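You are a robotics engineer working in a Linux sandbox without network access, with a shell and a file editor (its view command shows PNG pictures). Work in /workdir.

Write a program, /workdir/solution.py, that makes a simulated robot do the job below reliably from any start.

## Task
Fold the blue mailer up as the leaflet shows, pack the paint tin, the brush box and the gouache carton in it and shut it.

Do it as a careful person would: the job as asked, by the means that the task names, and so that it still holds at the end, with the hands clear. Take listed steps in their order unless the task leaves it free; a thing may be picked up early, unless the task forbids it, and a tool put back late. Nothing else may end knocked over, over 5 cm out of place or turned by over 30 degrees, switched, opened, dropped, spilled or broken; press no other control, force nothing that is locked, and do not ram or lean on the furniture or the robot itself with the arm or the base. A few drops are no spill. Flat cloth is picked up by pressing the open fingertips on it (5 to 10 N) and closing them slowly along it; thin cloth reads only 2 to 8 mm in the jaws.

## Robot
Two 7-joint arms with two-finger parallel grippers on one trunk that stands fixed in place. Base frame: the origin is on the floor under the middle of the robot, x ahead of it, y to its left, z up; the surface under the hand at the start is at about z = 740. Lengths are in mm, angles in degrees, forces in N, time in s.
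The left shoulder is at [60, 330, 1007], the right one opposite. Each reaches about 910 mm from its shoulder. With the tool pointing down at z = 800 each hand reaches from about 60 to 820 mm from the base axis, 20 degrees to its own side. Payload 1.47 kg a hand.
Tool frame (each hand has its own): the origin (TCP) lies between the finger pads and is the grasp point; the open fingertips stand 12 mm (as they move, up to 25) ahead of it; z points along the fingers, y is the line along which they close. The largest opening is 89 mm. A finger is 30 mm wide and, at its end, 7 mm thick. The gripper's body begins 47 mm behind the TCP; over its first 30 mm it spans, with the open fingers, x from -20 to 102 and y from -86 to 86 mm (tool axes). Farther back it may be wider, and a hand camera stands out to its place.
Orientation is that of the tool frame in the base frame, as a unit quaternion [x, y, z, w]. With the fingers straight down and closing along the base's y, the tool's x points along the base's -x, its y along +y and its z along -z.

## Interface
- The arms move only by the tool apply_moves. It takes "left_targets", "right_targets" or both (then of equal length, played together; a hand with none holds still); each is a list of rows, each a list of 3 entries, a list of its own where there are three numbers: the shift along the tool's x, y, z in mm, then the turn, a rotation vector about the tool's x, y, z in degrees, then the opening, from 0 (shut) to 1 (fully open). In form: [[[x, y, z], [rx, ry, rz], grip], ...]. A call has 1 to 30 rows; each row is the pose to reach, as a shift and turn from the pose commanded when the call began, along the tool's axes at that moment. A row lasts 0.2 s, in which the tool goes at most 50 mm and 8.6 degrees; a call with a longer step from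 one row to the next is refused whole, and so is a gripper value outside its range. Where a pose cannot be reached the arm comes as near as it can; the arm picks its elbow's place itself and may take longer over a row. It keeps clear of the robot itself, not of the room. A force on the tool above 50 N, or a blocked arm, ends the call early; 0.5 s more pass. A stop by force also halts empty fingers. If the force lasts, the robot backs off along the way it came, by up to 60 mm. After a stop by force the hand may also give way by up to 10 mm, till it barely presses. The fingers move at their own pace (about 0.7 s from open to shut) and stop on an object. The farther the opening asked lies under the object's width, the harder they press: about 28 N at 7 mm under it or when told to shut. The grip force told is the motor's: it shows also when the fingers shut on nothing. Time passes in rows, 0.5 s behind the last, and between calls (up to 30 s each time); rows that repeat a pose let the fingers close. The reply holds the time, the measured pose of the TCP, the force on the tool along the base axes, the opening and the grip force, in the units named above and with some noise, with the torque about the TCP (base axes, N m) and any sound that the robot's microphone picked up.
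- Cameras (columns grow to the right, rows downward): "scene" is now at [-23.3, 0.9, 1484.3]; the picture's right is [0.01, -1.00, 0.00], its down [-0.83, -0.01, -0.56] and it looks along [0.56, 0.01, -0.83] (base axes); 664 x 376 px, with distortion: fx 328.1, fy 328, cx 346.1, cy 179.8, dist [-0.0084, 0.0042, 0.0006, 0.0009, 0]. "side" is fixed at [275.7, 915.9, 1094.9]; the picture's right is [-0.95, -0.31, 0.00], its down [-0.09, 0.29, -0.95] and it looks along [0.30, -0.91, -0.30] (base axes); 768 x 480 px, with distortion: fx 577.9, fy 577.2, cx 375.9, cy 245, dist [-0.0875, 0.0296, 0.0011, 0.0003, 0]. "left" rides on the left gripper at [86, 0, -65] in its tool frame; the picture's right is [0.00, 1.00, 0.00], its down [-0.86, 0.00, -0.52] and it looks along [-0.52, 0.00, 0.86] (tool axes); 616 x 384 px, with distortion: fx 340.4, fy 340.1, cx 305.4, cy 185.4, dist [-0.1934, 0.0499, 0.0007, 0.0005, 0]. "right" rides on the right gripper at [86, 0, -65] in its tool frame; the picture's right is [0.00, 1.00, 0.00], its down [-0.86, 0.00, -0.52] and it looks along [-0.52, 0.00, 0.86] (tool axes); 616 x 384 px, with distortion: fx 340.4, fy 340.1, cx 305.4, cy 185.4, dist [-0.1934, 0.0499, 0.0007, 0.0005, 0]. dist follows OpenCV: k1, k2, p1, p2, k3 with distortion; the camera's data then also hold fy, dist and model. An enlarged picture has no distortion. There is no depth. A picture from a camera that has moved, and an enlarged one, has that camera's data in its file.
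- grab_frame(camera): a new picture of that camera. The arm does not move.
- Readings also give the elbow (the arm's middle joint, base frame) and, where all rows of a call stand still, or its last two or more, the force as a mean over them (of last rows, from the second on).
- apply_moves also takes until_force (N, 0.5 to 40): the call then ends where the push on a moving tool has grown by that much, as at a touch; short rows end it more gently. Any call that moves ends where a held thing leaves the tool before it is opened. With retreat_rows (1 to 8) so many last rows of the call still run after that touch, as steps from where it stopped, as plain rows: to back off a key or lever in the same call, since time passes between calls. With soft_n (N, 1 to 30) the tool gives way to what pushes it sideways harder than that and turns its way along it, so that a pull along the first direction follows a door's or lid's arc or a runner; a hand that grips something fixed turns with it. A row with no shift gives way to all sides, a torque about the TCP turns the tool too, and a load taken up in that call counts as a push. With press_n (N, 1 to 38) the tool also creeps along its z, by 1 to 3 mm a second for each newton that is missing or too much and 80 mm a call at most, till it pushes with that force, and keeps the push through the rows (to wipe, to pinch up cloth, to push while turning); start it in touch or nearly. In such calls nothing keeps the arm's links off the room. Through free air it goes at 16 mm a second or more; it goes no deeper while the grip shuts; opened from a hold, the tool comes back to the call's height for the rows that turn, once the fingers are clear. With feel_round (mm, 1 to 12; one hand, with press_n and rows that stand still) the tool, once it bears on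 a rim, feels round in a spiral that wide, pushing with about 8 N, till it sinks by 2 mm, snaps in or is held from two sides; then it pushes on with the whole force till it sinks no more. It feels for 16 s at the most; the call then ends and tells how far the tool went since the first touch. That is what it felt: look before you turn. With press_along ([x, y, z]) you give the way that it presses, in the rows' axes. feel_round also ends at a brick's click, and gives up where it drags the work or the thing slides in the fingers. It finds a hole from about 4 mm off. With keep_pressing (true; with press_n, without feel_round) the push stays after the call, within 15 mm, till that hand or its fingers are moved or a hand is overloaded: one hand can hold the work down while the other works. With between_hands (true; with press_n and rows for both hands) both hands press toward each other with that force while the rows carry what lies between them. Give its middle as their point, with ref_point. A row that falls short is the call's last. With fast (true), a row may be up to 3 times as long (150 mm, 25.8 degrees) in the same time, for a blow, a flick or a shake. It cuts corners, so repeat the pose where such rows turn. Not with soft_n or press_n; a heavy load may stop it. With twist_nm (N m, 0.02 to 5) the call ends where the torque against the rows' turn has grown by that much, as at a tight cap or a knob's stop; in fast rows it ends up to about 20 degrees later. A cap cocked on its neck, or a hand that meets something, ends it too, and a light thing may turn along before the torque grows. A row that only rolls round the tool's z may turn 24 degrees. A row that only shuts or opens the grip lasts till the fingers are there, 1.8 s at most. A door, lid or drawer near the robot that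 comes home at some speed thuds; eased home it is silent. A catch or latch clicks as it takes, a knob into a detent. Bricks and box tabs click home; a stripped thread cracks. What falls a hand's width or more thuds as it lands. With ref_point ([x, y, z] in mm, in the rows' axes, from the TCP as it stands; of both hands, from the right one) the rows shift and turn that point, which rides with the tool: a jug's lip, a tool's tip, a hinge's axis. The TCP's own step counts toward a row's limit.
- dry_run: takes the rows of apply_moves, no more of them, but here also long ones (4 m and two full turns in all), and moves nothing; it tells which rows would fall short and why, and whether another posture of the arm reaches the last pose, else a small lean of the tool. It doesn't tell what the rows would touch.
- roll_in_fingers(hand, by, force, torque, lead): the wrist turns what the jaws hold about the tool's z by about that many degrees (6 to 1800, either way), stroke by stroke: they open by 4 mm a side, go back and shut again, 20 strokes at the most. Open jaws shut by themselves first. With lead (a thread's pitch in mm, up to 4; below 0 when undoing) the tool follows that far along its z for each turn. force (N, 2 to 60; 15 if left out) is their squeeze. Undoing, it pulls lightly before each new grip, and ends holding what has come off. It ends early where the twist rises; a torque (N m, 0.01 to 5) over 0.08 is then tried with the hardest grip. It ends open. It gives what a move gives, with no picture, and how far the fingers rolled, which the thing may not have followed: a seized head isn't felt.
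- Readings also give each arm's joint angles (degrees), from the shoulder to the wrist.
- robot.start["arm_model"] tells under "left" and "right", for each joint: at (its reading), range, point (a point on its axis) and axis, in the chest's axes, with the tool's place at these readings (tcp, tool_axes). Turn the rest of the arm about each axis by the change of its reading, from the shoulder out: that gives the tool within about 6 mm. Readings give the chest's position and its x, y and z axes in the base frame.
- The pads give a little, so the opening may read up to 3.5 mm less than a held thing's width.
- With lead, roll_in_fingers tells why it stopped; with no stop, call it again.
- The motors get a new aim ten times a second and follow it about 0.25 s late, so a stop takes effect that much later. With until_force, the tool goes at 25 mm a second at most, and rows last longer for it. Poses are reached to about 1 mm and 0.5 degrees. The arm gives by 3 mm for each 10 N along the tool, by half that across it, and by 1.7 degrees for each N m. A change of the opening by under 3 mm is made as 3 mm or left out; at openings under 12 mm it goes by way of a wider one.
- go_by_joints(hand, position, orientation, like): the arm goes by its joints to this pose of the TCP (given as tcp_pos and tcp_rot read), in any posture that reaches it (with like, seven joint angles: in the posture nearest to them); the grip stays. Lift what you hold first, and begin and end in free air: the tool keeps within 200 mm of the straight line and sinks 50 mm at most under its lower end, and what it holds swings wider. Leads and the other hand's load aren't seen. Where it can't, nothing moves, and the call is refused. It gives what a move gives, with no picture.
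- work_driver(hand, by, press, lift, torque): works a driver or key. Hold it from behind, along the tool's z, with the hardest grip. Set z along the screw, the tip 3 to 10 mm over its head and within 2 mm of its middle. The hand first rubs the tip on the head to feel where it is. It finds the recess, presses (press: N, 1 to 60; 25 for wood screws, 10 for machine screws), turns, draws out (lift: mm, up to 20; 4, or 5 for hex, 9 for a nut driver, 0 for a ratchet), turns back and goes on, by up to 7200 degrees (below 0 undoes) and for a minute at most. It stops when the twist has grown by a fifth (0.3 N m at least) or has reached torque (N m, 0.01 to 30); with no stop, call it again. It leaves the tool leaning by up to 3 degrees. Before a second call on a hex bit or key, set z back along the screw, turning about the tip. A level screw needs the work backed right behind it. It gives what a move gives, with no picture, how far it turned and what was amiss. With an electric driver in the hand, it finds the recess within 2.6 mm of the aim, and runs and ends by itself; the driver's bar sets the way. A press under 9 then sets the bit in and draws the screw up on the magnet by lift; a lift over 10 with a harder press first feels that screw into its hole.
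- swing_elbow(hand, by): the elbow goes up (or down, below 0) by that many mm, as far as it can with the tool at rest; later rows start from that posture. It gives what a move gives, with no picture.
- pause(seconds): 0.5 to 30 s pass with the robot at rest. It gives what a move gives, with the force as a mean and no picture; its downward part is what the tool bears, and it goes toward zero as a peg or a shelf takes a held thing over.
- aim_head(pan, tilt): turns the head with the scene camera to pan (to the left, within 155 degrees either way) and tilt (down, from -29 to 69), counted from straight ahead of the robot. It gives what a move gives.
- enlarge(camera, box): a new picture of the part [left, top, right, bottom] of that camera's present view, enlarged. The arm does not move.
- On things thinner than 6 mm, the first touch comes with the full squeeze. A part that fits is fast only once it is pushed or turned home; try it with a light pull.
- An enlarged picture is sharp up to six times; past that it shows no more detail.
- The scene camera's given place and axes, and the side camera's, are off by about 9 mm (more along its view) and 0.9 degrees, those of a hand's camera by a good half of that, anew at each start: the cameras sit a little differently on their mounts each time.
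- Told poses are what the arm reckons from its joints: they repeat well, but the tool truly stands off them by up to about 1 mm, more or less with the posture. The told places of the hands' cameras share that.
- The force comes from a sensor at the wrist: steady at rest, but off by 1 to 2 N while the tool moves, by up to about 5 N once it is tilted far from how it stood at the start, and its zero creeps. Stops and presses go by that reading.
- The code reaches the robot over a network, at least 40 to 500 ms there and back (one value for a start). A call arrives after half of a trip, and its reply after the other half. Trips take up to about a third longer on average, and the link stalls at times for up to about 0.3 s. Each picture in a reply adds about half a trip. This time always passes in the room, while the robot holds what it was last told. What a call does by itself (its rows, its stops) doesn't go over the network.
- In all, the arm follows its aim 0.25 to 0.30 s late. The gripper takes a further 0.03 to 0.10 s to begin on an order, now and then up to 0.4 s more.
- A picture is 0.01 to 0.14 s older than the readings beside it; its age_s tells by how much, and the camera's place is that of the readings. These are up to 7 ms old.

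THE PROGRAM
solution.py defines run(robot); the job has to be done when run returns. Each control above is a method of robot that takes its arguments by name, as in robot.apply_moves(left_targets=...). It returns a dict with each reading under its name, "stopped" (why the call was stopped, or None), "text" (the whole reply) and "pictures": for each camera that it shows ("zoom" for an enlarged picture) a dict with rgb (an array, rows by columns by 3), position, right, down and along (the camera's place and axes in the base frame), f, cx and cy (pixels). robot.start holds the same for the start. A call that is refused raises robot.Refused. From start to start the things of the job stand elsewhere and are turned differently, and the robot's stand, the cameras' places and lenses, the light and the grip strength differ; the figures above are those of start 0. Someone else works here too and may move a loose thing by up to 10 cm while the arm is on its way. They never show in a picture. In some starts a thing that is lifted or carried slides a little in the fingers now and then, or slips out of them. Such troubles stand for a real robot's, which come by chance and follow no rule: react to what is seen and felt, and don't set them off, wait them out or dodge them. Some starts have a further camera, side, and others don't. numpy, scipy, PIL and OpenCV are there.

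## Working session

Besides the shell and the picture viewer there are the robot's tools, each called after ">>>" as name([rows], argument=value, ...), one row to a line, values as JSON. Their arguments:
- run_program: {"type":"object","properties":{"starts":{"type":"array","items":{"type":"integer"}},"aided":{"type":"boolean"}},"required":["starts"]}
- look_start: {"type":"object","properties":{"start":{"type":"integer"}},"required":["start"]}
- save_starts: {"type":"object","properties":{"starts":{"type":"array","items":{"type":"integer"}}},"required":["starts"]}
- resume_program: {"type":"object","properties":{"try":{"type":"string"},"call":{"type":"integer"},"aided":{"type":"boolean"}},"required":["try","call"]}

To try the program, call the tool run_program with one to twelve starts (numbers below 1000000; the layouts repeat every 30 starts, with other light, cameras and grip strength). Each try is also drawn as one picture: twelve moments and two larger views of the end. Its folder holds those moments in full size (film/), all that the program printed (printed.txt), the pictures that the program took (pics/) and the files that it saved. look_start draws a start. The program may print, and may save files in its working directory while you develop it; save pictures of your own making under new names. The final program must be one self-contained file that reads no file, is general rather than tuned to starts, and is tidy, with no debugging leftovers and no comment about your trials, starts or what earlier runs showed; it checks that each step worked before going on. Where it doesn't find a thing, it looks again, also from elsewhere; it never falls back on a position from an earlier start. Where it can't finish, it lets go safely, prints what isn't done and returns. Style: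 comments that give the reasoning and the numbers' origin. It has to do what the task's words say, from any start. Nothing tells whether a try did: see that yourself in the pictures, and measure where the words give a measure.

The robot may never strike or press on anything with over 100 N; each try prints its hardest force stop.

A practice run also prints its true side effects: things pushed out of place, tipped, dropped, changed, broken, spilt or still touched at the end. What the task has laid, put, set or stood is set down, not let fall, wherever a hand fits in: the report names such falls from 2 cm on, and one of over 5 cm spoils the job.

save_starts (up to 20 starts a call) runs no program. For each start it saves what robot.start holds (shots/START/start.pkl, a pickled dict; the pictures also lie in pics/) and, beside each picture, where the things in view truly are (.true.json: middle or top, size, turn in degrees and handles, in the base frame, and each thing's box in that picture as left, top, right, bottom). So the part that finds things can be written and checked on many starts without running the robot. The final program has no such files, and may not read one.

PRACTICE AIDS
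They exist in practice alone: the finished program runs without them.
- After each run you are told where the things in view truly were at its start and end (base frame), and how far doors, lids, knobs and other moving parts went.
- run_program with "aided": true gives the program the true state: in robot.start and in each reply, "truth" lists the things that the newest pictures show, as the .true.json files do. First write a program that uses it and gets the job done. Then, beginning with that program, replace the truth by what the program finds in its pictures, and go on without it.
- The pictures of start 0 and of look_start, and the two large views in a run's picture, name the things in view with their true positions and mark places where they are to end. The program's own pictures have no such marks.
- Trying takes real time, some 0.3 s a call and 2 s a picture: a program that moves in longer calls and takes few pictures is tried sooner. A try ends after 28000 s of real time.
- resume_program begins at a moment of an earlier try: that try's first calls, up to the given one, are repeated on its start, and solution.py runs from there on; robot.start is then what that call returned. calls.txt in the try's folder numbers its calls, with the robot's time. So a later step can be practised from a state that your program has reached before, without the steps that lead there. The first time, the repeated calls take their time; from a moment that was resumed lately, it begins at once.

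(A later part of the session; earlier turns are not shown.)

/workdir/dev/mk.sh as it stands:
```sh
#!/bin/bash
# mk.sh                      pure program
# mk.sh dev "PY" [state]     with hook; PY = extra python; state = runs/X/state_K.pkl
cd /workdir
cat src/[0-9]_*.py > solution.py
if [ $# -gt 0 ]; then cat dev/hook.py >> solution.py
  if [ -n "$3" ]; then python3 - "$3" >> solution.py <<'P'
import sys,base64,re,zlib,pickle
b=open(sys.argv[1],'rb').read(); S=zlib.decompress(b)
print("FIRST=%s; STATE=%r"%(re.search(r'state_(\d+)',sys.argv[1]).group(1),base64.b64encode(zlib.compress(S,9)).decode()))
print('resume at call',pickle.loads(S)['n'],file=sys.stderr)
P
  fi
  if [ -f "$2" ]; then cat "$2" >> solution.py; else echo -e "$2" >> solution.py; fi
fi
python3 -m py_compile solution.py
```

```bash
cd /workdir; cat src/4_job.py src/5_fold.py
```

```text
# --------------------------------------------------------------------- keeping track of the work

PLACE_SPREAD = dict(x=15, y=15, yaw=6)

# Where the mailer is to lie for a piece of work: the place that suits the arms best, the side of
# the hand that holds it, the points (u, v) that the work comes low over, and a function that
# gives the other hand's ways at a place.
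Station = namedtuple("Station", "wish holder low ways")


class Hold(namedtuple("Hold", "side place facing", defaults=[LEFT])):
    """A hand on the front wall, near its own end of it; facing is its camera's side."""

    def pose(self, angle=90, r=46, gap=None, lift=0):
        """With the wall folded by that angle, and the fingertips r from its crease."""
        out = vec(0, -cos(angle), sin(angle))
        return self.place.pose(vec(68 * self.side, -HALF_V, MID + lift) + r * out, -out,
                               vec(self.facing, 0, 0), gap)

    def approach(self, angle):
        near = self.pose(angle, 95, 60)
        return [shifted(near, 40 * UP), near, self.pose(angle, 43, 60)]


class Job:
    """What is known of the mailer and the room, and which hand holds the mailer."""

    def __init__(self, robot):
        self.rig = Rig(robot)
        self.eyes = Eyes(self.rig)
        self.box = self.room = self.held = None
        self.front_at_rest = 0
        self.places = {}                 # the place chosen for each station

    def expect(self, folds):
        self.box = self.box.but(folds)

    def look(self, folds=None, states=()):
        """Fit the mailer to a new picture.  Any crease may have crept by a few degrees; the folds
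        given, each with its spread, are in doubt and are sought widely, about the likeliest of
        these states."""
        folds, box = folds or {}, self.box
        spread = {**PLACE_SPREAD, **{name: 4 for name in box.CUT if name != "base"}, **folds}
        for again in (False, True):
            if again:                    # it has been moved: search all round
                wide = self.eyes.grab("scene")
                for reach, turn in ((200, 60), (40, 10)):
                    box, _ = search(box, wide, box["x"] + vec(-reach, reach), box["y"] + vec(-reach, reach),
                                    box["yaw"] + np.linspace(-turn, turn, 13))
            view = self.eyes.close_up(np.vstack([box.but(state).outline() for state in ({}, *states)]))
            found = fit(scan(box, view, folds, states), [view], spread)
            if found.support > 0.7:
                self.box = found.body
                return self.box
        raise Trouble("the mailer does not look as it should")

    def confirm(self, place):
        """A last look before a contact, since someone may have moved the mailer meanwhile."""
        shift, turn = self.look().place.apart(place)
        if shift > 5 or turn > 2.5:
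            raise Trouble(f"the mailer is {shift:.0f} mm and {turn:.0f} degrees off its place")

    def room_at(self, place, shape):
        """How far points (u, v, w) of the mailer keep from other things and from the robot's
        stand, and its base from the table's edge."""
        points = place.world(shape)
        base = place.world([(u, v, 0) for u in (-HALF_U, HALF_U) for v in (-HALF_V, HALF_V)])
        return min(self.room.lookup(self.room.free, points).min(), points[:, 0].min() - 175,
                   self.room.lookup(self.room.inside, base).min() + 15)

    def shape(self):
        return self.box.place.local(self.box.outline())

    def choose_place(self, station):
        """The place nearest to the wished one with room round it and in the arms' joints."""
        wish, holder, low, ways = station
        shape, arms = np.vstack([self.shape(), at_height(low, 0)]), self.rig.arms
        places = [Place(wish.x + dx, wish.y + dy, wish.yaw + turn) for dx in range(-120, 121, 15)
                  for dy in range(-90, 121, 30) for turn in (-14, -7, 0, 7, 14)]
        costs = [place.apart(wish) @ vec(1, 5) + 15 * max(0, 25 - self.room_at(place, shape)) for place in places]
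        best = (np.inf, wish)
        for i in np.argsort(costs)[:25]:
            if costs[i] < best[0]:
                hold = Hold(holder, places[i])
                holding = arms[holder].plan(hold.approach(68) + [hold.pose()])
                if holding.postures is None:
                    continue
                balls = arms[holder].balls(holding.postures[-1], 0)
                scores = [holding.score] + [arms[-holder].plan(way, balls).score for way in ways(places[i])]
                best = min(best, (costs[i] + 15 * max(0, 8 - min(scores)), places[i]), key=lambda pair: pair[0])
        return best[1]

    def path(self, goal):
        """Places on the way to a goal, bent aside so that the mailer brushes nothing."""
        here, shape = self.box.place, self.shape()
        start = vec(here.x, here.y, here.yaw)
        change = vec(goal.x - here.x, goal.y - here.y, wrap(goal.yaw - here.yaw))

        def places(bend):
            return [Place(*(start + change * t + 4 * t * (1 - t) * vec(*bend)))
                    for t in np.linspace(0, 1, 13)]

        def cost(bend):
            tight = [max(0, 20 - self.room_at(place, shape)) for place in places(bend)]
            return np.linalg.norm(bend) + 10 * sum(tight)

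        return places(min(itertools.product((0, -30, -60, -90), (0, -40, 40, 80), (0, -15, 15)), key=cost))

    def carrying(self, hold):
        """The way of a hand that slides the mailer to its place, with the front a little raised."""
        angle = min(self.front_at_rest + 20, 90)
        return [hold._replace(place=place).pose(angle, 49) for place in self.path(hold.place)] + [hold.pose()]

    def taking(self, hold):
        """The way of a hand to the front wall, and on with it."""
        here = hold._replace(place=self.box.place)
        return here.approach(min(self.front_at_rest + 13, 90)) + self.carrying(hold)

    def hold(self, station):
        """Have the mailer at a station, held by its upright front wall."""
        if station.wish not in self.places:
            self.places[station.wish] = self.choose_place(station)
        rig, hold = self.rig, Hold(station.holder, self.places[station.wish])
        if self.held and self.held.side != hold.side:
            # The mailer changes hands where the new one is to hold it, if the old one gets there.
            side, bring = self.held.side, self.held._replace(place=hold.place)
            postures = rig.arms[side].follow(rig.read(side, "joint angles"), self.carrying(bring))
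            if postures is not None and rig.arms[side].rate(postures) > 0:
                self.carry(bring)
            self.leave_wall()
        if self.held:
            if self.held != hold:
                self.carry(hold)
            return
        self.front_at_rest = self.look({"front": 12})["front"]
        if rig.plan(hold.side, self.taking(hold)).score < 0:       # then the other hand brings it
            self.take_wall(max((Hold(-hold.side, hold.place, facing) for facing in HAND),
                               key=lambda other: rig.plan(other.side, self.taking(other)).score))
            self.leave_wall()
            self.look({"front": 12})
        self.take_wall(hold)

    def take_wall(self, hold):
        rig, side, place = self.rig, hold.side, self.box.place
        way = self.taking(hold)
        rig.park(-side)
        rig.fly(side, *way)
        rig.go(side, way[1])
        self.confirm(place)
        rig.go(side, way[2], STAY, step=20)
        rig.grip(side, "the front wall", CARD)
        self.carry(hold)

    def carry(self, hold):
        self.rig.park(-hold.side)
        way = self.carrying(hold)
        self.held = None
        self.rig.go(hold.side, *way, step=25, turn=6)
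        self.held = hold
        self.box = self.box.at(hold.place).but({"front": 90})
        self.confirm(hold.place)

    def leave_wall(self):
        """Ease the wall back to where it rests, so that it does not flick the mailer, and let go."""
        hold, self.held = self.held, None
        above, near, on = hold.approach(min(self.front_at_rest + 13, 90))
        self.rig.go(hold.side, on._replace(gap=None), turn=6)
        self.rig.release(hold.side, 60)
        self.rig.go(hold.side, near, above)
        self.expect({"front": self.front_at_rest})
        self.rig.park(hold.side)

    def let_go(self):
        """After trouble: open the hands, draw them back along their fingers, and park them."""
        rig = self.rig

        def withdraw(side):
            if self.held and self.held.side == side:
                self.leave_wall()
            elif rig.spot(side)[2] < TABLE + 220 and not rig.parked(side):
                pinching = side in rig.holds
                rig.release(side, min(rig.opening(side) + 25, FULL) if pinching else rig.opening(side))
                back = shifted(rig.told[side], -70 * rig.told[side].R[:, 2])
                rig.go(side, back, shifted(back, 40 * UP), step=20)

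        holder = self.held.side if self.held else LEFT
        for action, side in itertools.product((withdraw, rig.park), (-holder, holder)):
            try:
                action(side)
            except Trouble as trouble:
                print(f"While letting go: {trouble}")
        self.held = None


# ------------------------------------------------------------------------------ folding the tray

def survey(job):
    """Find the flat mailer and use it, a large target of known size, to true up the cameras."""
    rig, eyes = job.rig, job.eyes
    rig.call("aim_head", pan=3, tilt=54)
    for side in (RIGHT, LEFT):
        rig.park(side)
    eyes.mounts = {camera: np.zeros(6) for camera in eyes.mounts}
    wide = [eyes.grab("scene")]
    box, contrast = search(Mailer(500, 150, -90), wide[0], (250, 750), (-200, 550), range(-180, 180, 10))
    if contrast < 0.4:
        raise Trouble("the mailer is not to be seen")
    job.box = fit(box, wide, PLACE_SPREAD, reaches=(20, 12, 8, 5)).body
    job.room = Room(wide, job.box)
    rig.things = lambda: [job.box.balls(), job.room.balls]
    views = [eyes.close_up(job.box.outline())]
    # A camera's offset shows when its hand turns, and its skew when the hand shifts or leans.
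    middle = job.box.place.world((0, 40, 0))
    for side, looks in ((LEFT, ((95, 15, 400, 60), (10, 0, 350, 0), (-85, -5, 370, -60))),
                        (RIGHT, ((-75, 25, 430, -40), (-15, 0, 350, -130)))):
        for azimuth, lean, distance, aside in looks:
            pose = viewpoint(middle + (0, aside, 0), azimuth, lean, distance)
            if rig.plan(side, [pose]).score > 0:
                rig.fly(side, pose)
                rig.pause(0.5)
                views.append(eyes.grab(HAND[side]))
        wide.append(eyes.grab("scene"))          # shows what the parked hand was hiding
        rig.park(side)
    found = fit(job.box, views, dict(x=30, y=30, yaw=5), eyes.mounts, reaches=(25, 20, 12, 8, 5, 3, 2.5, 2.5))
    if found.support < 0.85 or max(found.doubt["x"], found.doubt["y"]) > 2:
        raise Trouble("the cameras disagree about the mailer")
    for view in wide:
        view.remount(eyes.mounts["scene"])
    job.box = found.body
    job.room = Room(wide, job.box)


def fold_front(job):
    """One hand bears on the base.  The other pushes its shut fingertips against the front wall's
    edge, lifts that by friction, and sweeps the wall over."""
    rig = job.rig
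    if job.look({"front": 20})["front"] > 42:
        return
    place = job.box.place

    def bearing(u, toward, lean, facing, w):
        # It leans out of the other hand's way, and bears on the long edge of the lower fingertip.
        out = vec(sin(toward), cos(toward), 0)
        return place.pose((u, 35, w), -out * sin(lean) + DOWN * cos(lean), facing * np.cross(UP, out), 0,
                          (0, PAD * facing, TIP))

    def pushing(u, facing, v, w, lean=0):
        return place.pose((u, v, w), vec(0, sin(lean), -cos(lean)), vec(facing, 0, 0), 0,
                          (0, -PAD * facing, TIP))

    def sweep(u, facing, table, radius=57):
        # The arc stays under the wall's edge; at its end the hand leans, to clear the wall's top.
        return [pushing(u, facing, -HALF_V - np.interp(a, (20, 50), (radius, 57)) * cos(a) - MID * sin(a),
                        table + np.interp(a, (40, 70), (61, 58)) * sin(a), np.interp(a, (50, 90), (0, 25)))
                for a in range(0, 106, 5)]

    def folding(u, facing):
        push = partial(pushing, u, facing)
        return ([push(-142, 85), push(-142, 25), push(-138, 0)] + sweep(u, facing, 0)[7::7]
                + [push(-110, 62, 25), push(-135, 62, 20), push(-140, 105, 15)])

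    best = (-15,)
    for side, u, facing in itertools.product(HAND, (45, -45), (1, -1)):
        fold = rig.arms[side].plan(folding(u, facing))
        if fold.score > best[0]:
            swept = np.vstack([rig.arms[side].balls(q, 0) for q in fold.postures[2:-1]])
            for stance in ((-90 * side, 8, -side), (-90 * side, 25, -side), (-45 * side, 25, -side),
                           (0, 15, 1), (0, 15, -1)):
                bear = rig.arms[-side].plan([bearing(u, *stance, w) for w in (70, 3)], swept)
                if min(bear.score, fold.score) - stance[1] / 15 > best[0]:
                    best = (min(bear.score, fold.score) - stance[1] / 15, side, u, facing, stance, swept)
    if len(best) == 1:
        raise Trouble("the mailer lies out of reach")
    _, folder, u, facing, stance, swept = best
    holder = -folder
    bear, push = partial(bearing, u, *stance), partial(pushing, u, facing)

    rig.move({side: [jaws(0)] for side in HAND})
    way = folding(u, facing)
    rig.fly(folder, *way)
    rig.go(folder, way[1])
    rig.fly(holder, bear(70), bear(3), other=swept)
    rig.go(holder, bear(25))
    job.confirm(place)
    rig.move({holder: [bear(10), STAY, STAY], folder: [push(-138, 7)]})
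    unloaded = {side: rig.read(side, "force") for side in HAND}
    rig.touch(holder, bear(-12))
    rig.touch(folder, push(-138, -15))
    table = place.local(rig.spot(folder))[2]
    # Friction is 0.45, and the edge takes 3.5 N to lift: so it is pushed with 14 N.  The holder
    # pulls against half of that, and the table takes the rest.
    holding = {holder: unloaded[holder] + place.R @ (0, 7, 28)}
    rig.exert(holding)
    rig.go(folder, push(-136, table - 1), push(-125, table - 1), STAY, STAY, step=2.5)
    rig.exert({**holding, folder: unloaded[folder] + place.R @ (0, -14, 2)})
    told = rig.told[folder]
    arc = sweep(u, facing, table, -HALF_V - place.local(told.p)[1] - PAD)
    rig.go(folder, *arc[1:9], step=2.5)
    rig.go(folder, *arc[9:], *wait(3), step=6)
    rig.go(folder, *way[-3:-1], step=20)
    rig.go(holder, bear(30), bear(70))
    job.expect({"front": 55})
    rig.park(holder)
    rig.go(folder, way[-1])
    rig.park(folder)
    if job.look({"front": 20})["front"] < 42:
        raise Trouble(f"the front wall stands at {job.box['front']:.0f} degrees only")


def lid_axes(slope):
    """Along the lid away from its crease, and out of its inner face."""
    return vec(0, cos(slope), sin(slope)), vec(0, -sin(slope), cos(slope))


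def on_lid(s, slope, back=90):
    """The point of the lid's middle line that is s from its crease."""
    return vec(0, HALF_V + WALL * cos(back), MID + WALL * sin(back)) + s * lid_axes(slope)[0]


def on_wing(place, side, at, slope, fold, r, slant, facing, gap=None):
    """Fingers astride a wing, their tips r out from its crease abreast of a point of the lid.

    The hand slants toward the lid's far edge, and its camera faces that edge or (-1) the near one.
    """
    along, inward = lid_axes(slope)
    out = vec(side * cos(fold), 0, 0) + inward * sin(fold)
    return place.pose(at + (side * WING_U, 0, 0) + r * out, -out * cos(slant) - along * sin(slant),
                      facing * along, gap)


def drawn_back(pose, by):
    return shifted(pose, -by * pose.R[:, 2])


def steering(place, back, slope=None, fold=None, gap=None):
    """The left hand on the lid's wing.  The lid soon stands up, and stays above the back wall."""
    slope = np.interp(back, (0, 40, 110, 158), (0, 85, 90, 105)) if slope is None else slope
    fold = np.interp(back, (15, 45), (40, 0)) if fold is None else fold
    return on_wing(place, LEFT, on_lid(80, slope, back), slope, fold, 19, 15, -1, gap)


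BACK_STATION = Station(Place(450, 245, -66), RIGHT, [(-240, 170), (-240, 260)], lambda place: [
    [shifted(steering(place, 0), place.R @ (-90, 0, 80))] + [steering(place, back) for back in (0, 40, 110, 158)]])


def fold_back(job):
    """The back wall has no free edge, so it is steered by the lid's left wing.

    To stay upright it has to be folded to 158 degrees.
    """
    rig = job.rig
    job.hold(BACK_STATION)
    hold, box = job.held, job.look({"back": 30, "lid": 20, "left wing": 15})
    if box["back"] > 78:
        return
    place = box.place
    pinch = partial(steering, place)

    def scoop(gap, by=(0, 0, 0)):
        # The lower finger's pad stays where the wing is to come to lie, 40 degrees up.
        return shifted(pinch(0, gap=gap), place.R @ (by + max(gap / 2 - MID, 0) * vec(sin(40), 0, cos(40))))

    rising = [pinch(back) for back in np.linspace(min(box["back"] + 5, 110), 110, 22)]
    over = [pinch(back) for back in np.linspace(116, 158, 8)]
    if box["back"] < 20:
        # The holder lifts the whole sheet, and lays its wing down on the lower finger.
        rig.fly(LEFT, scoop(40, (-90, 0, 80)), scoop(40), *rising[::3], over[-1])
        rig.move({RIGHT: [hold.pose(job.front_at_rest + 3, lift=60)], LEFT: [scoop(40, (-90, 0, -2))]})
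        rig.go(LEFT, scoop(40, (-25, 0, -2)), step=15)
        rig.move({RIGHT: [hold.pose(95, 45)], LEFT: [scoop(40)]}, step=10)
        rig.go(LEFT, scoop(27), scoop(18), STAY, scoop(0)._replace(gap=None))
    else:
        start = pinch(box["back"], box.slope, box["left wing"], 45)
        rig.fly(LEFT, drawn_back(start, 90), start, *rising[::3], over[-1])
        rig.move({RIGHT: [hold.pose(95, 45)], LEFT: [drawn_back(start, 60), start, STAY]}, step=20)
    rig.grip(LEFT, "the lid's wing", CARD)
    job.expect({"back": 60, "lid": 0})
    rig.go(LEFT, *rising, STAY, turn=6)
    rig.go(RIGHT, hold.pose(57, 45))                # out of the way of the lid
    rig.go(LEFT, *over, STAY, STAY, turn=6)
    # The arm gives under the crease's force: make up for it, but stay under 28 N.
    crease = over[-1].R.T @ (place.world(on_lid(0, 0, 158) + (-WING_U, 0, 0)) - over[-1].p)
    for _ in range(2):
        rig.pause(4)
        short = place.local(rig.spot(LEFT, crease))[2] - on_lid(0, 0, 158)[2]
        more = min(short, 0.8 * (28 - rig.read(LEFT, "force")[2]))
        if more > 1:
            rig.go(LEFT, shifted(rig.told[LEFT], more * DOWN), STAY, step=4)
    rig.pause(4)
    # On the way back the wing is bent the other way, which takes out the set that it got.
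    rig.go(LEFT, pinch(135, 100, 0), pinch(120, 95, 0), pinch(105, 85, 0), pinch(90, 76, -25), *wait(1.2),
           pinch(90, 78, 0), STAY)
    rig.go(RIGHT, hold.pose())
    rig.release(LEFT, 50)
    rig.go(LEFT, drawn_back(rig.told[LEFT], 110))
    job.expect({"back": 86, "lid": -15, "left back ear": -28, "right back ear": -28})
    if job.look({"back": 6, "lid": 8, "left wing": 8})["back"] < 78:
        raise Trouble(f"the back wall stands at {job.box['back']:.0f} degrees only")


def leaning(place, side, u, v, w, lean, gap=0):
    """A hand that leans outward, with its jaws across a side wall and its camera to the front.

    The point, with u counted toward that side, is the tip of the inner finger's back.
    """
    return place.pose((side * u, v, w), vec(-side * sin(lean), 0, -cos(lean)), vec(0, -1, 0), gap,
                      (0, side * (gap / 2 + PAD), tip_ahead(gap)))


def ear_way(place, side, wall):
    """In behind an ear, round its upright crease to 125 degrees, and out again."""
    end, behind = (1, -54) if wall == "back" else (-1, -26)      # folding the back wall bent its ears back
    return [leaning(place, side, EAR_U + out, end * (HALF_V + MID - inward), w, 46) for out, inward, w in (
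        (100, behind, 90), (100, behind, 50), (70, behind, 17), (36, behind, 17),
        (40, -10, 17), (35, 17, 17), (19, 33, 17), (1, 40, 17), (-15, 44, 17), (-32, 44, 17),
        (20, 40, 17), (100, 40, 60))]


def side_way(place, side):
    """Under a side flap, up with it, and over with its inner wall: three lists of poses."""
    def finger(u, w, lean=50, gap=0):
        return leaning(place, side, u, -15, w, lean, gap)

    under = [finger(275, 90), finger(275, 60), finger(270, 12), finger(232, 12)]
    up = [finger(HALF_U + 128 * cos(a) + MID * sin(a), MID + 128 * sin(a)) for a in range(10, 91, 10)]
    # On the way over, the hand rights itself and opens, so that it comes down astride the wall.
    over = [finger(100 - 48 * sin(a), 75 + 48 * cos(a), 50 * (1 - a / 90), min(a, 75)) for a in range(0, 91, 15)]
    return under, up, over + [finger(55, 55, 0, 75), finger(55, 32, 0, 75)]


def side_station(side, wish):
    return Station(wish, -side, [(358 * side, -60), (358 * side, 30), (260 * side, 140)], lambda place: [
        sum(side_way(place, side), [])[::3], *(ear_way(place, side, wall)[::3] for wall in ("back", "front"))])


SIDE_STATIONS = {LEFT: side_station(LEFT, Place(430, 230, -112)), RIGHT: side_station(RIGHT, Place(475, 300, -112))}


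def fold_ears(job, side):
    """Folded to 135 degrees, an ear stays at about 80."""
    rig = job.rig
    job.hold(SIDE_STATIONS[side])
    ears = {wall: f"{HAND[side]} {wall} ear" for wall in ("back", "front")}
    rig.go(side, jaws(0))
    for wall, ear in ears.items():
        way = ear_way(job.box.place, side, wall)
        rig.fly(side, *way)
        rig.go(side, *way[1:4], STAY)
        rig.go(side, *way[4:-2], step=10)
        rig.pause(6)
        rig.go(side, *way[-2:])
        job.expect({ear: 80})
    rig.park(side)
    box = job.look({ear: 35 for ear in ears.values()})
    if min(box[ear] for ear in ears.values()) < 55:
        raise Trouble("an ear still stands out")


def roll_side(job, side):
    """Raise the outer wall and roll the inner one down over the ears; the hand ends astride both."""
    rig = job.rig
    level, place = job.held.pose(), job.box.place
    under, up, over = side_way(place, side)
    rig.go(side, jaws(0))
    rig.fly(side, *under, *up[::4], *over[::2])
    # The holder rolls the tray by 5 degrees about its far side, to let the finger under the flap.
    roll, pivot = turned(place.R[:, 1], -5 * side), place.world((-side * HALF_U, 0, 0))
    rig.move({side: under[1:3], -side: [Pose(pivot + roll @ (level.p - pivot), roll @ level.R, None)]})
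    rig.go(side, under[3], step=20)
    rig.go(-side, level)
    rig.go(side, *up, STAY, step=15)
    rig.go(side, *over[:-2], STAY, step=12)
    rig.go(side, over[-2], STAY, over[-1], STAY, step=8)


def recapture_side(job, side):
    """Come astride a wall that has sprung open again, along its outer face, and right it."""
    place, angle = job.box.place, job.box[f"{HAND[side]} outer wall"]

    def astride(a, r):
        along, outward = vec(side * cos(a), 0, sin(a)), vec(side * sin(a), 0, -cos(a))
        return place.pose((side * HALF_U, -15, MID) + r * along - 18 * outward, -along, vec(0, -1, 0), 60,
                          (0, 0, tip_ahead(60)))

    way = [astride(angle, 150), astride(angle, 85)] + [astride(a, 38) for a in np.linspace(angle, 88, 6)]
    job.rig.go(side, jaws(60))
    job.rig.fly(side, *way)
    job.rig.go(side, *way, leaning(place, side, 77, -15, 29, 0, 30), STAY, step=10)


def lock_side(job, side):
    """Fold a side wall double and push its tabs home in the base's slots."""
    rig = job.rig
    job.hold(SIDE_STATIONS[side])
    panels = [f"{HAND[side]} {name}" for name in ("outer wall", "wall top", "inner wall")]
    flat, raised, curled, locked = (dict(zip(panels, folds))
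                                    for folds in ((0, 0, 0), (50, 0, 0), (51, 48, 65), (90, 81, 99)))
    box = job.look({name: 8 for name in panels}, states=(flat, raised, curled, locked))
    (recapture_side if box[panels[2]] > 35 else roll_side)(job, side)
    astride, clicks = rig.told[side]._replace(gap=None), rig.clicks
    rig.go(side, jaws(30), STAY, jaws(18), STAY)
    for squeezes in ((8,), (4, 8), (4, 7)):
        # The double wall is 9.5 mm thick.  Squeezed, it has its tabs over the slots, and fingers
        # that slide down it then drag the inner wall home.
        for gap in squeezes:
            rig.go(side, jaws(gap), *wait(0.6))
        for _ in range(12):
            if box.place.local(rig.spot(side))[2] < 11 or rig.read(side, "force")[2] > 30:
                break
            rig.go(side, shifted(rig.told[side], 4 * DOWN), STAY, step=2)
        rig.go(side, rig.measured(side)._replace(gap=None), STAY, step=5)        # takes the load off
        if rig.clicks >= clicks + 2:
            break
        rig.go(side, jaws(14), STAY, astride, step=8)
    rig.release(side, 27)
    rig.go(side, *(shifted(astride, box.place.R @ by) for by in ((0, 0, 60), (50 * side, -40, 110))))
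    rig.park(side)
    job.expect({f"{HAND[side]} front ear": 90, f"{HAND[side]} back ear": 90, "back": 88})
    box = job.look({name: 5 for name in panels}, states=(curled, locked))
    if rig.clicks < clicks + 2 or box[panels[0]] < 80:
        raise Trouble("the tabs did not click home")
    job.front_at_rest = 90
```

```bash
cd /workdir; cat src/6_pack.py; cat dev/hook.py
```

```text
# ----------------------------------------------------------------------------------- packing

BOARD = 9.0              # the thickness of the board that the goods lie on
BITE = 11.0              # how far the fingertips reach down a good's sides

# The lid's wings come down nearly to the floor in front, so the long brush box goes to the back.
# The carton lies before it, and the tin on both: side by side there would be no room for fingers.
BRUSH_BOX = Good("the brush box", "green", 160, 36, 16)
CARTON = Good("the gouache carton", "white", 90, 26, 17)
TIN = Good("the paint tin", "red", 125, 52, 16)


def opening_way(place, slope=80):
    """The left hand's shut fingers, from before the upright lid to where it lies flat behind."""
    slopes = np.linspace(max(slope + 20, 100), -5, 12)
    return [place.pose(on_lid(s, slope) + (-50, -PAD_HALF, 0), DOWN, vec(0, 1, 0), 0)
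            for s, slope in [(210, slopes[0])] + [(150, slope) for slope in slopes]]


PACK_STATION = Station(Place(440, 130, -90), RIGHT, [(-90, 235), (0, 240), (90, 235)],
                       lambda place: [opening_way(place)[::4]])


def open_lid(job):
    """Bend the lid back until it stays at about 40 degrees, clear of the hand that packs."""
    rig = job.rig
    job.hold(PACK_STATION)
    box = job.look({"lid": 15})
    if box.slope > 48:
        poses = opening_way(box.place, box.slope)
        rig.go(LEFT, jaws(0))
        rig.fly(LEFT, *poses[::4])
        rig.go(LEFT, *poses, step=25)
        rig.pause(3)
        rig.go(LEFT, *poses[:3:-2], shifted(poses[3], 50 * UP))
        rig.park(LEFT)
        job.expect({"lid": -52})
    job.leave_wall()
    if job.look({"lid": 12, "flap": 12, "left wing": 10, "right wing": 10}).slope > 52:
        raise Trouble("the lid does not stay open")


def find(job, good):
    """Search all of the table for a good, and fit it to an enlarged picture."""
    room, eyes = job.room, job.eyes
    good = good.but(dict(x=500.0, y=-100.0, z=TABLE + BOARD + good.height / 2))
    good, _ = search(good, eyes.grab("scene"), (220, 850), (-500, 500), range(0, 180, 12),
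                     lambda points: room.lookup(room.low, points))
    view = eyes.close_up(np.vstack(good.faces()), 70)
    good, _ = search(good, view, good["x"] + vec(-30, 30), good["y"] + vec(-30, 30),
                     good["yaw"] + np.arange(-15, 16, 3))
    found = fit(good, [view], PLACE_SPREAD, reaches=(6, 4, 3, 2.5))
    if found.support < 0.55:
        raise Trouble(f"{good.name} is not to be seen")
    return found.body, view


def over_good(place, good, v, w, facing, gap=None, u=0):
    """A hand with its jaws across a good's width; the point is between its fingertips."""
    return place.pose((u, v, w), DOWN, vec(facing, 0, 0), gap, (0, 0, tip_ahead(good.width)))


def pack(job, good, v, floor):
    """Take a good by its middle and set it down in the tray, v from the middle, on that height."""
    rig, eyes = job.rig, job.eyes
    rig.park(RIGHT)
    place = job.look().place
    good, view = find(job, good)
    down = floor + good.height - BITE
    high = RIM + good.height - BITE + 20

    def way(facing, turn):
        lying = Place(good["x"], good["y"], good["yaw"] + turn)
        top = good["z"] + good.height / 2 - TABLE
        return ([over_good(lying, good, 0, w, facing) for w in (top + 60, top - BITE, high)]
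                + [over_good(place, good, v, w, facing) for w in (high, down)])

    facing, turn = max(itertools.product((1, -1), (0, 180)), key=lambda key: rig.plan(RIGHT, way(*key)).score
                       - abs(wrap(good["yaw"] + key[1] - place.yaw)) / 20)
    rig.go(RIGHT, jaws(min(good.width + 24, FULL)))
    rig.fly(RIGHT, *way(facing, turn))
    rig.pause(0.5)
    # The hand's camera gives the height too, and shows whether the good is still there.
    found = fit(good, [view, eyes.grab("right")], dict(x=8, y=8, yaw=4, z=8), reaches=(8, 6, 4, 3, 2.5))
    if found.support < 0.7:
        raise Trouble(f"{good.name} is no longer there")
    good = found.body
    above, on, lifted, over, _ = way(facing, turn)
    rig.go(RIGHT, shifted(on, 22 * UP), step=25)
    if rig.go(RIGHT, on, step=5, until_force=6):
        raise Trouble(f"the fingers came down on something beside {good.name}")
    rig.grip(RIGHT, good.name, good.width, good.width - 5)
    rig.go(RIGHT, lifted, over, STAY, step=25)
    place = job.look().place
    rig.go(RIGHT, over_good(place, good, v, high, facing), over_good(place, good, v, down + 22, facing), STAY, step=20)
    rig.go(RIGHT, over_good(place, good, v, down - 8, facing), step=3, until_force=3)
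    rig.release(RIGHT, good.width + 6)
    rig.go(RIGHT, over_good(place, good, v, 130, facing), step=20)


def shove_back(job):
    """Fingers cannot set the brush box against the back wall, so they push it there."""
    rig = job.rig
    place = job.look().place

    def way(facing):
        return [place.pose((0, v, w), DOWN, vec(0, facing, 0), 55, (0, 0, tip_ahead(55)))
                for v, w in ((-38, 140), (-38, 90), (-38, 9), (6, 9), (0, 9), (0, 140))]

    above, near, down, pushed, back, out = way(max((-1, 1), key=lambda f: rig.plan(RIGHT, way(f)).score - 10 * f))
    rig.fly(RIGHT, above, down)
    rig.go(RIGHT, near)
    job.confirm(place)
    rig.go(RIGHT, down, STAY, step=20)
    rig.go(RIGHT, pushed, STAY, step=6)
    rig.go(RIGHT, back, out, step=25)


# ---------------------------------------------------------------------------------- shutting

def fold_flap(job):
    """Pinch the tuck flap's right corner and fold it to 120 degrees; it stays at about 70."""
    rig = job.rig
    rig.park(RIGHT)
    box = job.look({"lid": 8, "flap": 25})
    if box["flap"] > 58:
        return
    place, slope = box.place, box.slope

    def pinch(fold, gap=None):
        along = lid_axes(slope + fold)[0]
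        return place.pose(on_lid(LID, slope) + 30 * along + (62, 0, 0),
                          -vec(cos(24), 0, 0) - along * sin(24), -along, gap)

    start = pinch(box["flap"], 45)
    turning = [pinch(fold) for fold in np.linspace(box["flap"], 120, 13)]
    rig.fly(RIGHT, drawn_back(start, 100), *turning[::3])
    rig.go(RIGHT, drawn_back(start, 55), step=25)
    job.confirm(place)
    rig.go(RIGHT, start, STAY, step=25)
    rig.grip(RIGHT, "the tuck flap", CARD)
    rig.go(RIGHT, *turning, *wait(6), turn=5)
    rig.go(RIGHT, *(pinch(fold) for fold in range(110, 69, -10)), turn=5)
    rig.release(RIGHT, 35)
    rig.go(RIGHT, drawn_back(rig.told[RIGHT], 100))
    rig.park(RIGHT)
    job.expect({"flap": 69})
    if job.look({"lid": 8, "flap": 15})["flap"] < 58:
        raise Trouble(f"the tuck flap stands at {job.box['flap']:.0f} degrees only")


def fold_wings(job):
    """Fold both wings flat on the lid, so that they stay a little past square, and raise the lid.

    One hand or the other always has hold of the lid, for the tray would slide away from a push.
    """
    rig = job.rig
    box = job.look({"lid": 8, "left wing": 30, "right wing": 30})
    place, slope = box.place, box.slope

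    def pinch(side, fold, slope=slope, gap=None):
        return on_wing(place, side, on_lid(71, slope), slope, fold, 25, 18, 1, gap)

    def astride(side, u, gap, slope=slope, spare=0):
        # One finger lies along the lid's outside, as an anvil; the other sweeps the wing.
        along, inward = lid_axes(slope)
        return place.pose(on_lid(71, slope) + (gap / 2 - MID - spare) * inward + (side * u, 0, 0),
                          vec(-side, 0, 0), -along, gap, (0, 0, tip_ahead(gap)))

    def sweep(side, fold, slope=slope):
        return astride(side, WING_U + 40 * cos(fold) + MID * sin(fold),
                       40 * sin(fold) + MID * (1 - cos(fold)), slope)

    def flat(side, slope):
        return astride(side, 54, 9, slope)._replace(gap=0)

    starts = {side: pinch(side, box[f"{HAND[side]} wing"], gap=45) for side in HAND}
    turning = {side: [pinch(side, fold, 28) for fold in np.linspace(box[f"{HAND[side]} wing"], 90, 10)[1:]]
               for side in HAND}
    for side in HAND:
        rig.fly(side, drawn_back(starts[side], 90), starts[side], *turning[side][2::3])
    rig.move({side: [drawn_back(starts[side], 55)] for side in HAND}, step=25)
    job.confirm(place)
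    rig.move({side: [starts[side], STAY] for side in HAND}, step=25)
    rig.move({side: [jaws(0)] for side in HAND})
    for side in HAND:
        rig.grip(side, "the lid's wing", CARD)
    # A first fold leaves the wings at 50 degrees, which the open jaws can span.
    rig.move({side: turning[side] + wait(2) for side in HAND}, turn=5)
    rig.move({side: [pinch(side, fold, 28) for fold in (80, 70, 60)] + [pinch(side, 50)] for side in HAND}, turn=5)
    job.expect({"left wing": 50, "right wing": 50})
    for side in (RIGHT, LEFT):
        rig.release(side, 30)
        rig.go(side, drawn_back(rig.told[side], 70))
        rig.fly(side, astride(side, 190, 46, spare=4), *(flat(side, s) for s in (slope, 80, 125)))
        rig.go(side, astride(side, 130, 46, spare=4), step=20)
        rig.go(side, astride(side, 92, 43, spare=1), step=8)
        rig.go(side, *(sweep(side, fold) for fold in (100, 110, 120, 130, 137, 144, 150, 156, 162)), STAY,
               flat(side, slope), step=5)
        rig.grip(side, "the wing flat on the lid", 2 * CARD)
    # Taken on to 125 degrees, the lid stays about upright.
    rig.move({side: [flat(side, s) for s in np.linspace(slope, 125, 12)] + wait(4) for side in HAND}, turn=5)
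    rig.move({side: [flat(side, s) for s in np.linspace(125, 101, 4)] for side in HAND}, turn=5)
    job.expect({"lid": 8, "left wing": 103, "right wing": 103})
    for side in (LEFT, RIGHT):
        rig.holds.pop(side)
        rig.go(side, *(sweep(side, fold, 101) for fold in range(160, 95, -10)), astride(side, 110, 46, 101, 2), step=6)
        rig.go(side, astride(side, 170, 46, 101, 4), astride(side, 220, 46, 101, 4))
    for side in HAND:
        rig.park(side)
    box = job.look({"lid": 8, "flap": 8, "left wing": 12, "right wing": 12})
    if min(box["left wing"], box["right wing"]) < 90:
        raise Trouble("a wing would not clear its side wall")


def shut_lid(job):
    """Bring the lid down with one finger on it and one on the flap, which steers the flap inside."""
    rig = job.rig
    box = job.look({"lid": 8, "flap": 8})
    place, gap = box.place, 58

    def steadying(u, w):
        return place.pose((-u, -15, w), vec(sin(20), 0, -cos(20)), vec(-1, 0, 0), 0, (-PAD_HALF, 0, TIP))

    def on_flap(slope, fold, r):
        along, inward = lid_axes(slope + fold)
        return place.pose(on_lid(LID, slope) + r * along - MID * inward + (15, gap / 2, 0), DOWN, vec(1, 0, 0),
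                          gap, (0, 0, tip_ahead(gap)))

    def on_top(slope, s, deeper=0):
        return place.pose(on_lid(s, slope) - MID * lid_axes(slope)[1] + (15, -gap / 2, -deeper), DOWN,
                          vec(1, 0, 0), gap, (0, 0, tip_ahead(gap)))

    rig.go(LEFT, jaws(0))
    rig.fly(LEFT, steadying(220, 150), steadying(97, 70))
    rig.go(LEFT, steadying(130, 100))
    job.confirm(place)
    rig.go(LEFT, steadying(97, 84), STAY)
    rig.touch(LEFT, steadying(97, 55))
    rig.press(LEFT, 12)
    start = on_flap(box.slope, box["flap"], 45)
    tuck = [on_flap(*corner) for corner in ((108, 77, 44), (120, 86, 42), (135, 98, 38), (142, 106, 35),
                                            (150, 111, 30), (158, 108, 23))]
    home = [on_top(*corner) for corner in ((163, 62), (170, 78), (178, 85), (180, 85, 3), (180, 85, 6))]
    rig.go(RIGHT, jaws(gap))
    rig.fly(RIGHT, shifted(start, place.R @ (150, 0, 70)), start, *tuck[::2], home[-1])
    rig.go(RIGHT, shifted(start, 60 * UP), start, STAY)
    rig.go(RIGHT, *tuck, step=6)
    rig.go(RIGHT, *home, STAY, step=4)
    rig.pause(8)
    rig.go(RIGHT, on_top(180, 85, -70), step=10)
    rig.go(LEFT, steadying(110, 110), steadying(160, 170))
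    job.expect({"lid": 90, "flap": 90, "left wing": 92, "right wing": 92})
    for side in HAND:
        rig.park(side)
    if job.look({"lid": 10}).slope < 174:
        raise Trouble(f"the lid stands {180 - job.box.slope:.0f} degrees open")


# ----------------------------------------------------------------------------------- the job

TRIES = 4

STEPS = (
    ("finding the mailer", survey),
    ("folding up the front wall", fold_front),
    ("folding up the back wall", fold_back),
    *((f"folding in the {HAND[side]} ears", partial(fold_ears, side=side)) for side in (LEFT, RIGHT)),
    *((f"locking the {HAND[side]} side wall", partial(lock_side, side=side)) for side in (RIGHT, LEFT)),
    ("opening the lid wide", open_lid),
    ("packing the brush box", partial(pack, good=BRUSH_BOX, v=0, floor=CARD)),
    ("pushing the brush box to the back", shove_back),
    ("packing the gouache carton", partial(pack, good=CARTON, v=-2, floor=CARD)),
    ("packing the paint tin", partial(pack, good=TIN, v=4, floor=CARD + CARTON.height)),
    ("folding the tuck flap", fold_flap),
    ("folding the lid's wings", fold_wings),
    ("shutting the lid", shut_lid))


def run(robot):
    job = Job(robot)
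    for number, (name, step) in enumerate(STEPS):
        for _ in range(TRIES):
            try:
                step(job)
                break
            except Trouble as trouble:
                print(f"Trouble in {name}: {trouble}.")
                job.let_go()
        else:
            print("Not done: " + ", ".join(name for name, _ in STEPS[number:]) + ".")
            return
    print("The mailer is folded, packed and shut.")


# ---- dev hook
import pickle as _pk, base64 as _b64, zlib as _zl
np.set_printoptions(precision=1, suppress=True, linewidth=200)
TRUTH={}; STATE=None; FIRST=0; LAST=99; VERB=1; LOOKS=[]
TN={'front':'front wall','back':'back wall','flap':'tuck flap','left wing':'left lid wing','right wing':'right lid wing'}
ab=lambda n:''.join(w[0] for w in n.split()).upper() if ' ' in n else n
class Proxy:
    def __init__(s,r): s._r=r; s.start=dict(r.start); s.Refused=r.Refused; s.n=0; s.t=0; s.hp=''; s.note(r.start)
    def note(s,o):
        s.t=o.get('time_s',s.t)
        for t in o.get('truth',[]): TRUTH[t['name'].replace('blue mailer ','')]=dict(t,at=s.n)
    def __getattr__(s,n):
        f=getattr(s._r,n)
        def g(**k):
            try: o=f(**k)
            except s.Refused as e: print('   REFUSED',s.n,n,str(e)[:150]); raise
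            s.n+=1; s.note(o)
            if o.get('stopped') and 'as much as' not in o['stopped']: print('   STOP',s.n,o['stopped'][:130])
            for l in o['text'].splitlines():
                if (l.startswith('heard') and (VERB or 'click' not in l)) or 'out of reach' in l or ('hardest press' in l and l!=s.hp): print('   NOTE',s.n,l[:200])
                if 'hardest press' in l: s.hp=l
            if 'left_force' in o and JOB.box:
                P=JOB.box.place; ff=lambda x:','.join(f'{a:.0f}' for a in x); m=TRUTH.get('blue mailer'); line=f"{s.n} {n[:5]} {s.t:.0f}s"
                for h in ('left','right'):
                    tip=P.local(o[h+'_tcp_pos']+Rotation.from_quat(o[h+'_tcp_rot']).apply([0,0,24]))
                    if np.linalg.norm(tip)<330: line+=f" |{h[0]} {ff(tip)} F{ff(P.R.T@o[h+'_force'])} g{o[h+'_opening']:.0f}"
                line+=' | '+' '.join(sorted(f"{ab(n)}={t['now']:.0f}" for n,t in TRUTH.items() if 'now' in t and abs(t['now'])>1.5 and t['at']==s.n))
                if m and m['at']==s.n: line+=f" @{ff(P.local(m['centre']))} {m['yaw']-P.yaw:.0f}"+(f" t{m['tilt']}" if m['tilt'] else '')
                open('trace.txt','a').write(line+'\n')
            return o
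        return g
def save(name,obj): open(name,'wb').write(_zl.compress(_pk.dumps(obj),1))
def pack_view(v):
    return dict(camera=v.camera,png=cv2.imencode('.png',v.raw.astype(np.uint8))[1].tobytes(),told=v.told,focal=v.focal,centre=v.centre,lens=v.lens,open=cv2.imencode('.png',(v.open*255).astype(np.uint8))[1].tobytes())
GN={'red':'paint tin','green':'brush box','white':'gouache carton'}
def versus(b,names):
    if isinstance(b,Good):
        t=TRUTH.get(GN[b.colour]); return 'no truth' if not t else f"{b.colour} err {vec(*(b.middle-t['centre']),wrap(b['yaw']-t['yaw'],180))}"+('' if t['at']>=JOB.rig.robot.n-1 else ' old')
    m=TRUTH.get('blue mailer'); o=f"({b['x']:.0f},{b['y']:.0f},{b['yaw']:.0f})"
    if m: o+=f" e({b['x']-m['centre'][0]:.0f},{b['y']-m['centre'][1]:.0f},{b['yaw']-m['yaw']:.0f})"+(f"t{m['tilt']}" if m['tilt'] else '')+('' if m['at']>=JOB.rig.robot.n-1 else 'old')
    for n in names:
        if n in b.CUT and (names[n]!=4 or abs(b[n]-TRUTH.get(TN.get(n,n),{'now':b[n]})['now'])>6 and TRUTH[TN.get(n,n)]['at']>=JOB.rig.robot.n-1): t=TRUTH.get(TN.get(n,n)); o+=f" {ab(n)}={b[n]:.0f}"+(f"/{t['now']:.0f}"+('' if t['at']>=JOB.rig.robot.n-1 else '?') if t else '')
    return o
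_fit=fit
def fit(body,views,spread,*a,**k):
    f=_fit(body,views,spread,*a,**k)
    if VERB or f.support<0.8: print(f'   fit {JOB.rig.robot.n} s{f.support:.2f}',versus(f.body,spread))
    save(f'look_{JOB.rig.robot.n:03d}.pkl',dict(views=[pack_view(v) for v in views],mounts=dict(JOB.eyes.mounts),colours=JOB.eyes.colours,kind=body.colour,prior=body.values,expected=JOB.box.values if JOB.box else None,found=f.body.values,spread=spread,truth=TRUTH,n=JOB.rig.robot.n))
    return f
def angles(): return ' '.join(sorted(f"{ab(n)}={t['now']:.0f}" for n,t in TRUTH.items() if 'now' in t and abs(t['now'])>1.5))
P3=lambda p:(p.x,p.y,p.yaw)
def dump(job):
    h=job.eyes.head; r=job.room.__dict__
    return dict(n=job.rig.robot.n,start={k:job.rig.robot.start[k] for k in ('arm_model','chest position','chest axes')},now={k:v for k,v in job.rig.now.items() if k.startswith(('left_','right_'))},
      box=job.box.values,room={k:(v.astype(np.int16) if k in('inside','free') else v) for k,v in r.items() if k!='grid'},mounts=job.eyes.mounts,colours=job.eyes.colours,
      head=dict(camera='scene',raw=np.zeros(h.raw.shape,np.uint8),told=h.told,focal=h.focal,centre=h.centre,lens=h.lens),told={k:tuple(v) for k,v in job.rig.told.items()},holds=job.rig.holds,
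      held=job.held and (job.held.side,P3(job.held.place),job.held.facing),places={P3(k):P3(v) for k,v in job.places.items()},
      rest={k:v for k,v in job.__dict__.items() if k not in('rig','eyes','box','room','held','places')},truth=TRUTH)
def restore(r,S):
    r.start={**S['now'],**S['start'],**r.start}; r.n=S['n']; job=Job(r); TRUTH.update({**S['truth'],**TRUTH})
    job.box=Mailer(0,0,0).but(S['box']); job.room=object.__new__(Room); job.room.__dict__.update(S['room'],grid=table_grid(Room.X,Room.Y,Room.CELL))
    job.eyes.mounts=S['mounts']; job.eyes.colours=S['colours']; job.eyes.head=object.__new__(View); job.eyes.head.__dict__.update(S['head'])
    job.rig.told={k:Pose(*v) for k,v in S['told'].items()}; job.rig.holds=S['holds']; job.__dict__.update(S['rest']); job.rig.things=lambda:[job.box.balls(),job.room.balls]
    W={P3(s.wish):s.wish for s in (BACK_STATION,PACK_STATION,*SIDE_STATIONS.values())}; job.places={W[k]:Place(*v) for k,v in S['places'].items() if k in W}
    if S['held']: side,p,f=S['held']; job.held=Hold(side,next((q for q in job.places.values() if P3(q)==p),Place(*p)),f)
    return job
_run=run; _Job=Job
def run(robot):
    global JOB,Job,STEPS
    r=Proxy(robot); JOB=restore(r,_pk.loads(_zl.decompress(_b64.b64decode(STATE)))) if STATE else Job(r); Job=lambda robot:JOB
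    def wrapped(k,name,step):
        def f(job):
            step(job); save(f'state_{k+1}.pkl',dump(job))
            if VERB: print(f'== {k} {name[-24:]} n={r.n} t={r.t:.0f}',angles() if VERB>1 else '')
        return f
    STEPS=[(name,wrapped(k,name,step)) for k,(name,step) in enumerate(STEPS)][FIRST:LAST]
    _run(r); print(angles())
```

```bash
cd /workdir; dev/mk.sh dev "TRIES=1" runs/062_start0/state_8.pkl
```

```text
resume at call 195
```

>>> resume_program(try="062_start0", call=195, aided=true)

```text
start 0: the program ran to its end; ended at 495 s after 37 calls; force stops 0; side effects: none; picture: runs/063_start0/film.png
truly, at the start (base frame, mm): blue mailer middle [510.0, 226.0, 741.0], turned -120.0 degrees; paint tin middle [546.0, -226.0, 757.0], turned -57.0 degrees; blue mailer inside top [514.0, 224.0, 743.0], turned -120.0 degrees; brush box middle [480.0, -268.0, 757.0], turned -57.0 degrees; gouache carton middle [424.0, -304.0, 757.0], turned -57.0 degrees; blue mailer right front ear middle [365.0, 163.0, 741.0], turned to -0.0 degrees (shut 90.0, open 0.0); blue mailer right outer wall middle [441.0, 107.0, 741.0], turned to 0.0 degrees (shut 90.0, open 0.0); blue mailer right wall top middle [422.0, 74.0, 741.0], turned to 0.0 degrees (shut 90.0, open 0.0); blue mailer front wall middle [427.0, 274.0, 741.0], turned to 0.0 degrees (shut 90.0, open 0.0); goods board middle [487.0, -264.0, 744.0], turned -57.0 degrees; blue mailer right inner wall middle [404.0, 42.0, 741.0], turned to 0.0 degrees (shut 90.0, open 0.0); blue mailer right back ear middle [529.0, 69.0, 741.0], turned to 0.0 degrees (shut 90.0, open 0.0); blue mailer back wall middle [594.0, 178.0, 741.0], turned to -0.0 degrees (shut 90.0, open 0.0);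 blue mailer left front ear middle [492.0, 384.0, 741.0], turned to -0.0 degrees (shut 90.0, open 0.0); blue mailer left outer wall middle [579.0, 346.0, 741.0], turned to 0.0 degrees (shut 90.0, open 0.0); blue mailer right lid wing middle [617.0, 29.0, 741.0], turned to 0.0 degrees (shut 90.0, open 0.0)
truly, at the end (base frame, mm): blue mailer middle [441.0, 138.0, 741.0], turned -90.0 degrees; paint tin middle [546.0, -226.0, 757.0], turned -57.0 degrees; blue mailer inside top [445.0, 137.0, 743.0], turned -90.0 degrees; brush box middle [483.0, 131.0, 751.0], turned -90.0 degrees; gouache carton middle [515.0, -281.0, 757.0], turned -51.0 degrees; goods board middle [487.0, -264.0, 744.0], turned -57.0 degrees; blue mailer left wall top middle [441.0, 238.0, 811.0], turned to 83.1 degrees (shut 90.0, open 0.0); blue mailer left lid wing middle [555.0, 255.0, 842.0], turned to -1.4 degrees (shut 90.0, open 0.0); blue mailer left outer wall middle [441.0, 241.0, 776.0], turned to 89.6 degrees (shut 90.0, open 0.0); blue mailer left front ear middle [407.0, 238.0, 775.0], turned to 89.6 degrees (shut 90.0, open 0.0); blue mailer left inner wall middle [441.0, 234.0, 777.0], turned to 96.3 degrees (shut 90.0, open 0.0); blue mailer left back ear middle [475.0, 238.0, 775.0], turned to 89.5 degrees (shut 90.0, open 0.0); blue mailer right lid wing middle [555.0, 19.0, 842.0], turned to 0.1 degrees (shut 90.0, open 0.0); blue mailer right wall top middle [441.0, 37.0, 811.0], turned to 79.5 degrees (shut 90.0, open 0.0); blue mailer right outer wall middle [441.0, 34.0, 776.0], turned to 89.7 degrees (shut 90.0, open 0.0); blue mailer right front ear middle [407.0, 37.0, 775.0], turned to 89.6 degrees (shut 90.0, open 0.0)
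truly, parts that move: blue mailer right front ear turns from 90 (shut) to 0 (open) degrees: -0 at the start, -0 to 90 on the way, 89.6 at the end; blue mailer right outer wall turns from 90 (shut) to 0 (open) degrees: 0 at the start, 0 to 90.3 on the way, 89.7 at the end; blue mailer right wall top turns from 90 (shut) to 0 (open) degrees: 0 at the start, 0 to 88.1 on the way, 79.5 at the end; blue mailer front wall turns from 90 (shut) to 0 (open) degrees: 0 at the start, 0 to 90.2 on the way, 90.2 at the end; blue mailer right inner wall turns from 90 (shut) to 0 (open) degrees: 0 at the start, 0 to 110.2 on the way, 99.8 at the end; blue mailer right back ear turns from 90 (shut) to 0 (open) degrees: 0 at the start, 0 to 90 on the way, 89.6 at the end; blue mailer back wall turns from 90 (shut) to 0 (open) degrees: -0 at the start, -0 to 89.3 on the way, 89 at the end; blue mailer left front ear turns from 90 (shut) to 0 (open) degrees: -0 at the start, -0 to 89.9 on the way, 89.6 at the end
   fit 196 s0.92 (443,139,-90) e(3,2,-0)
   fit 198 s0.81 green err [0.  5.6 0.  0.1]
   fit 202 s0.75 green err [-3.2  7.2  4.3 -0. ]
   fit 207 s0.92 (443,139,-90) e(3,2,-0)
== 8 packing the brush box n=211 t=462 
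   fit 212 s0.92 (443,139,-90) e(3,2,-0)
   fit 215 s0.92 (443,139,-90) e(3,2,-0)
== 9 he brush box to the back n=218 t=474 
   fit 220 s0.96 (443,139,-90) e(2,1,-0)
   fit 222 s1.00 white err [ 1.   4.9  0.5 -0.1]
   fit 226 s0.77 white err [-3.4  7.2  7.9 -0.2]
Trouble in packing the gouache carton: the right hand did not get the gouache carton (it reads 20.8 mm).
Not done: packing the gouache carton, packing the paint tin, folding the tuck flap, folding the lid's wings, shutting the lid.
BW=89 FW=90 LBE=90 LFE=90 LIW=96 LOW=90 LWT=83 RBE=90 RFE=90 RIW=100 ROW=90 RWT=80 lid=-57
```

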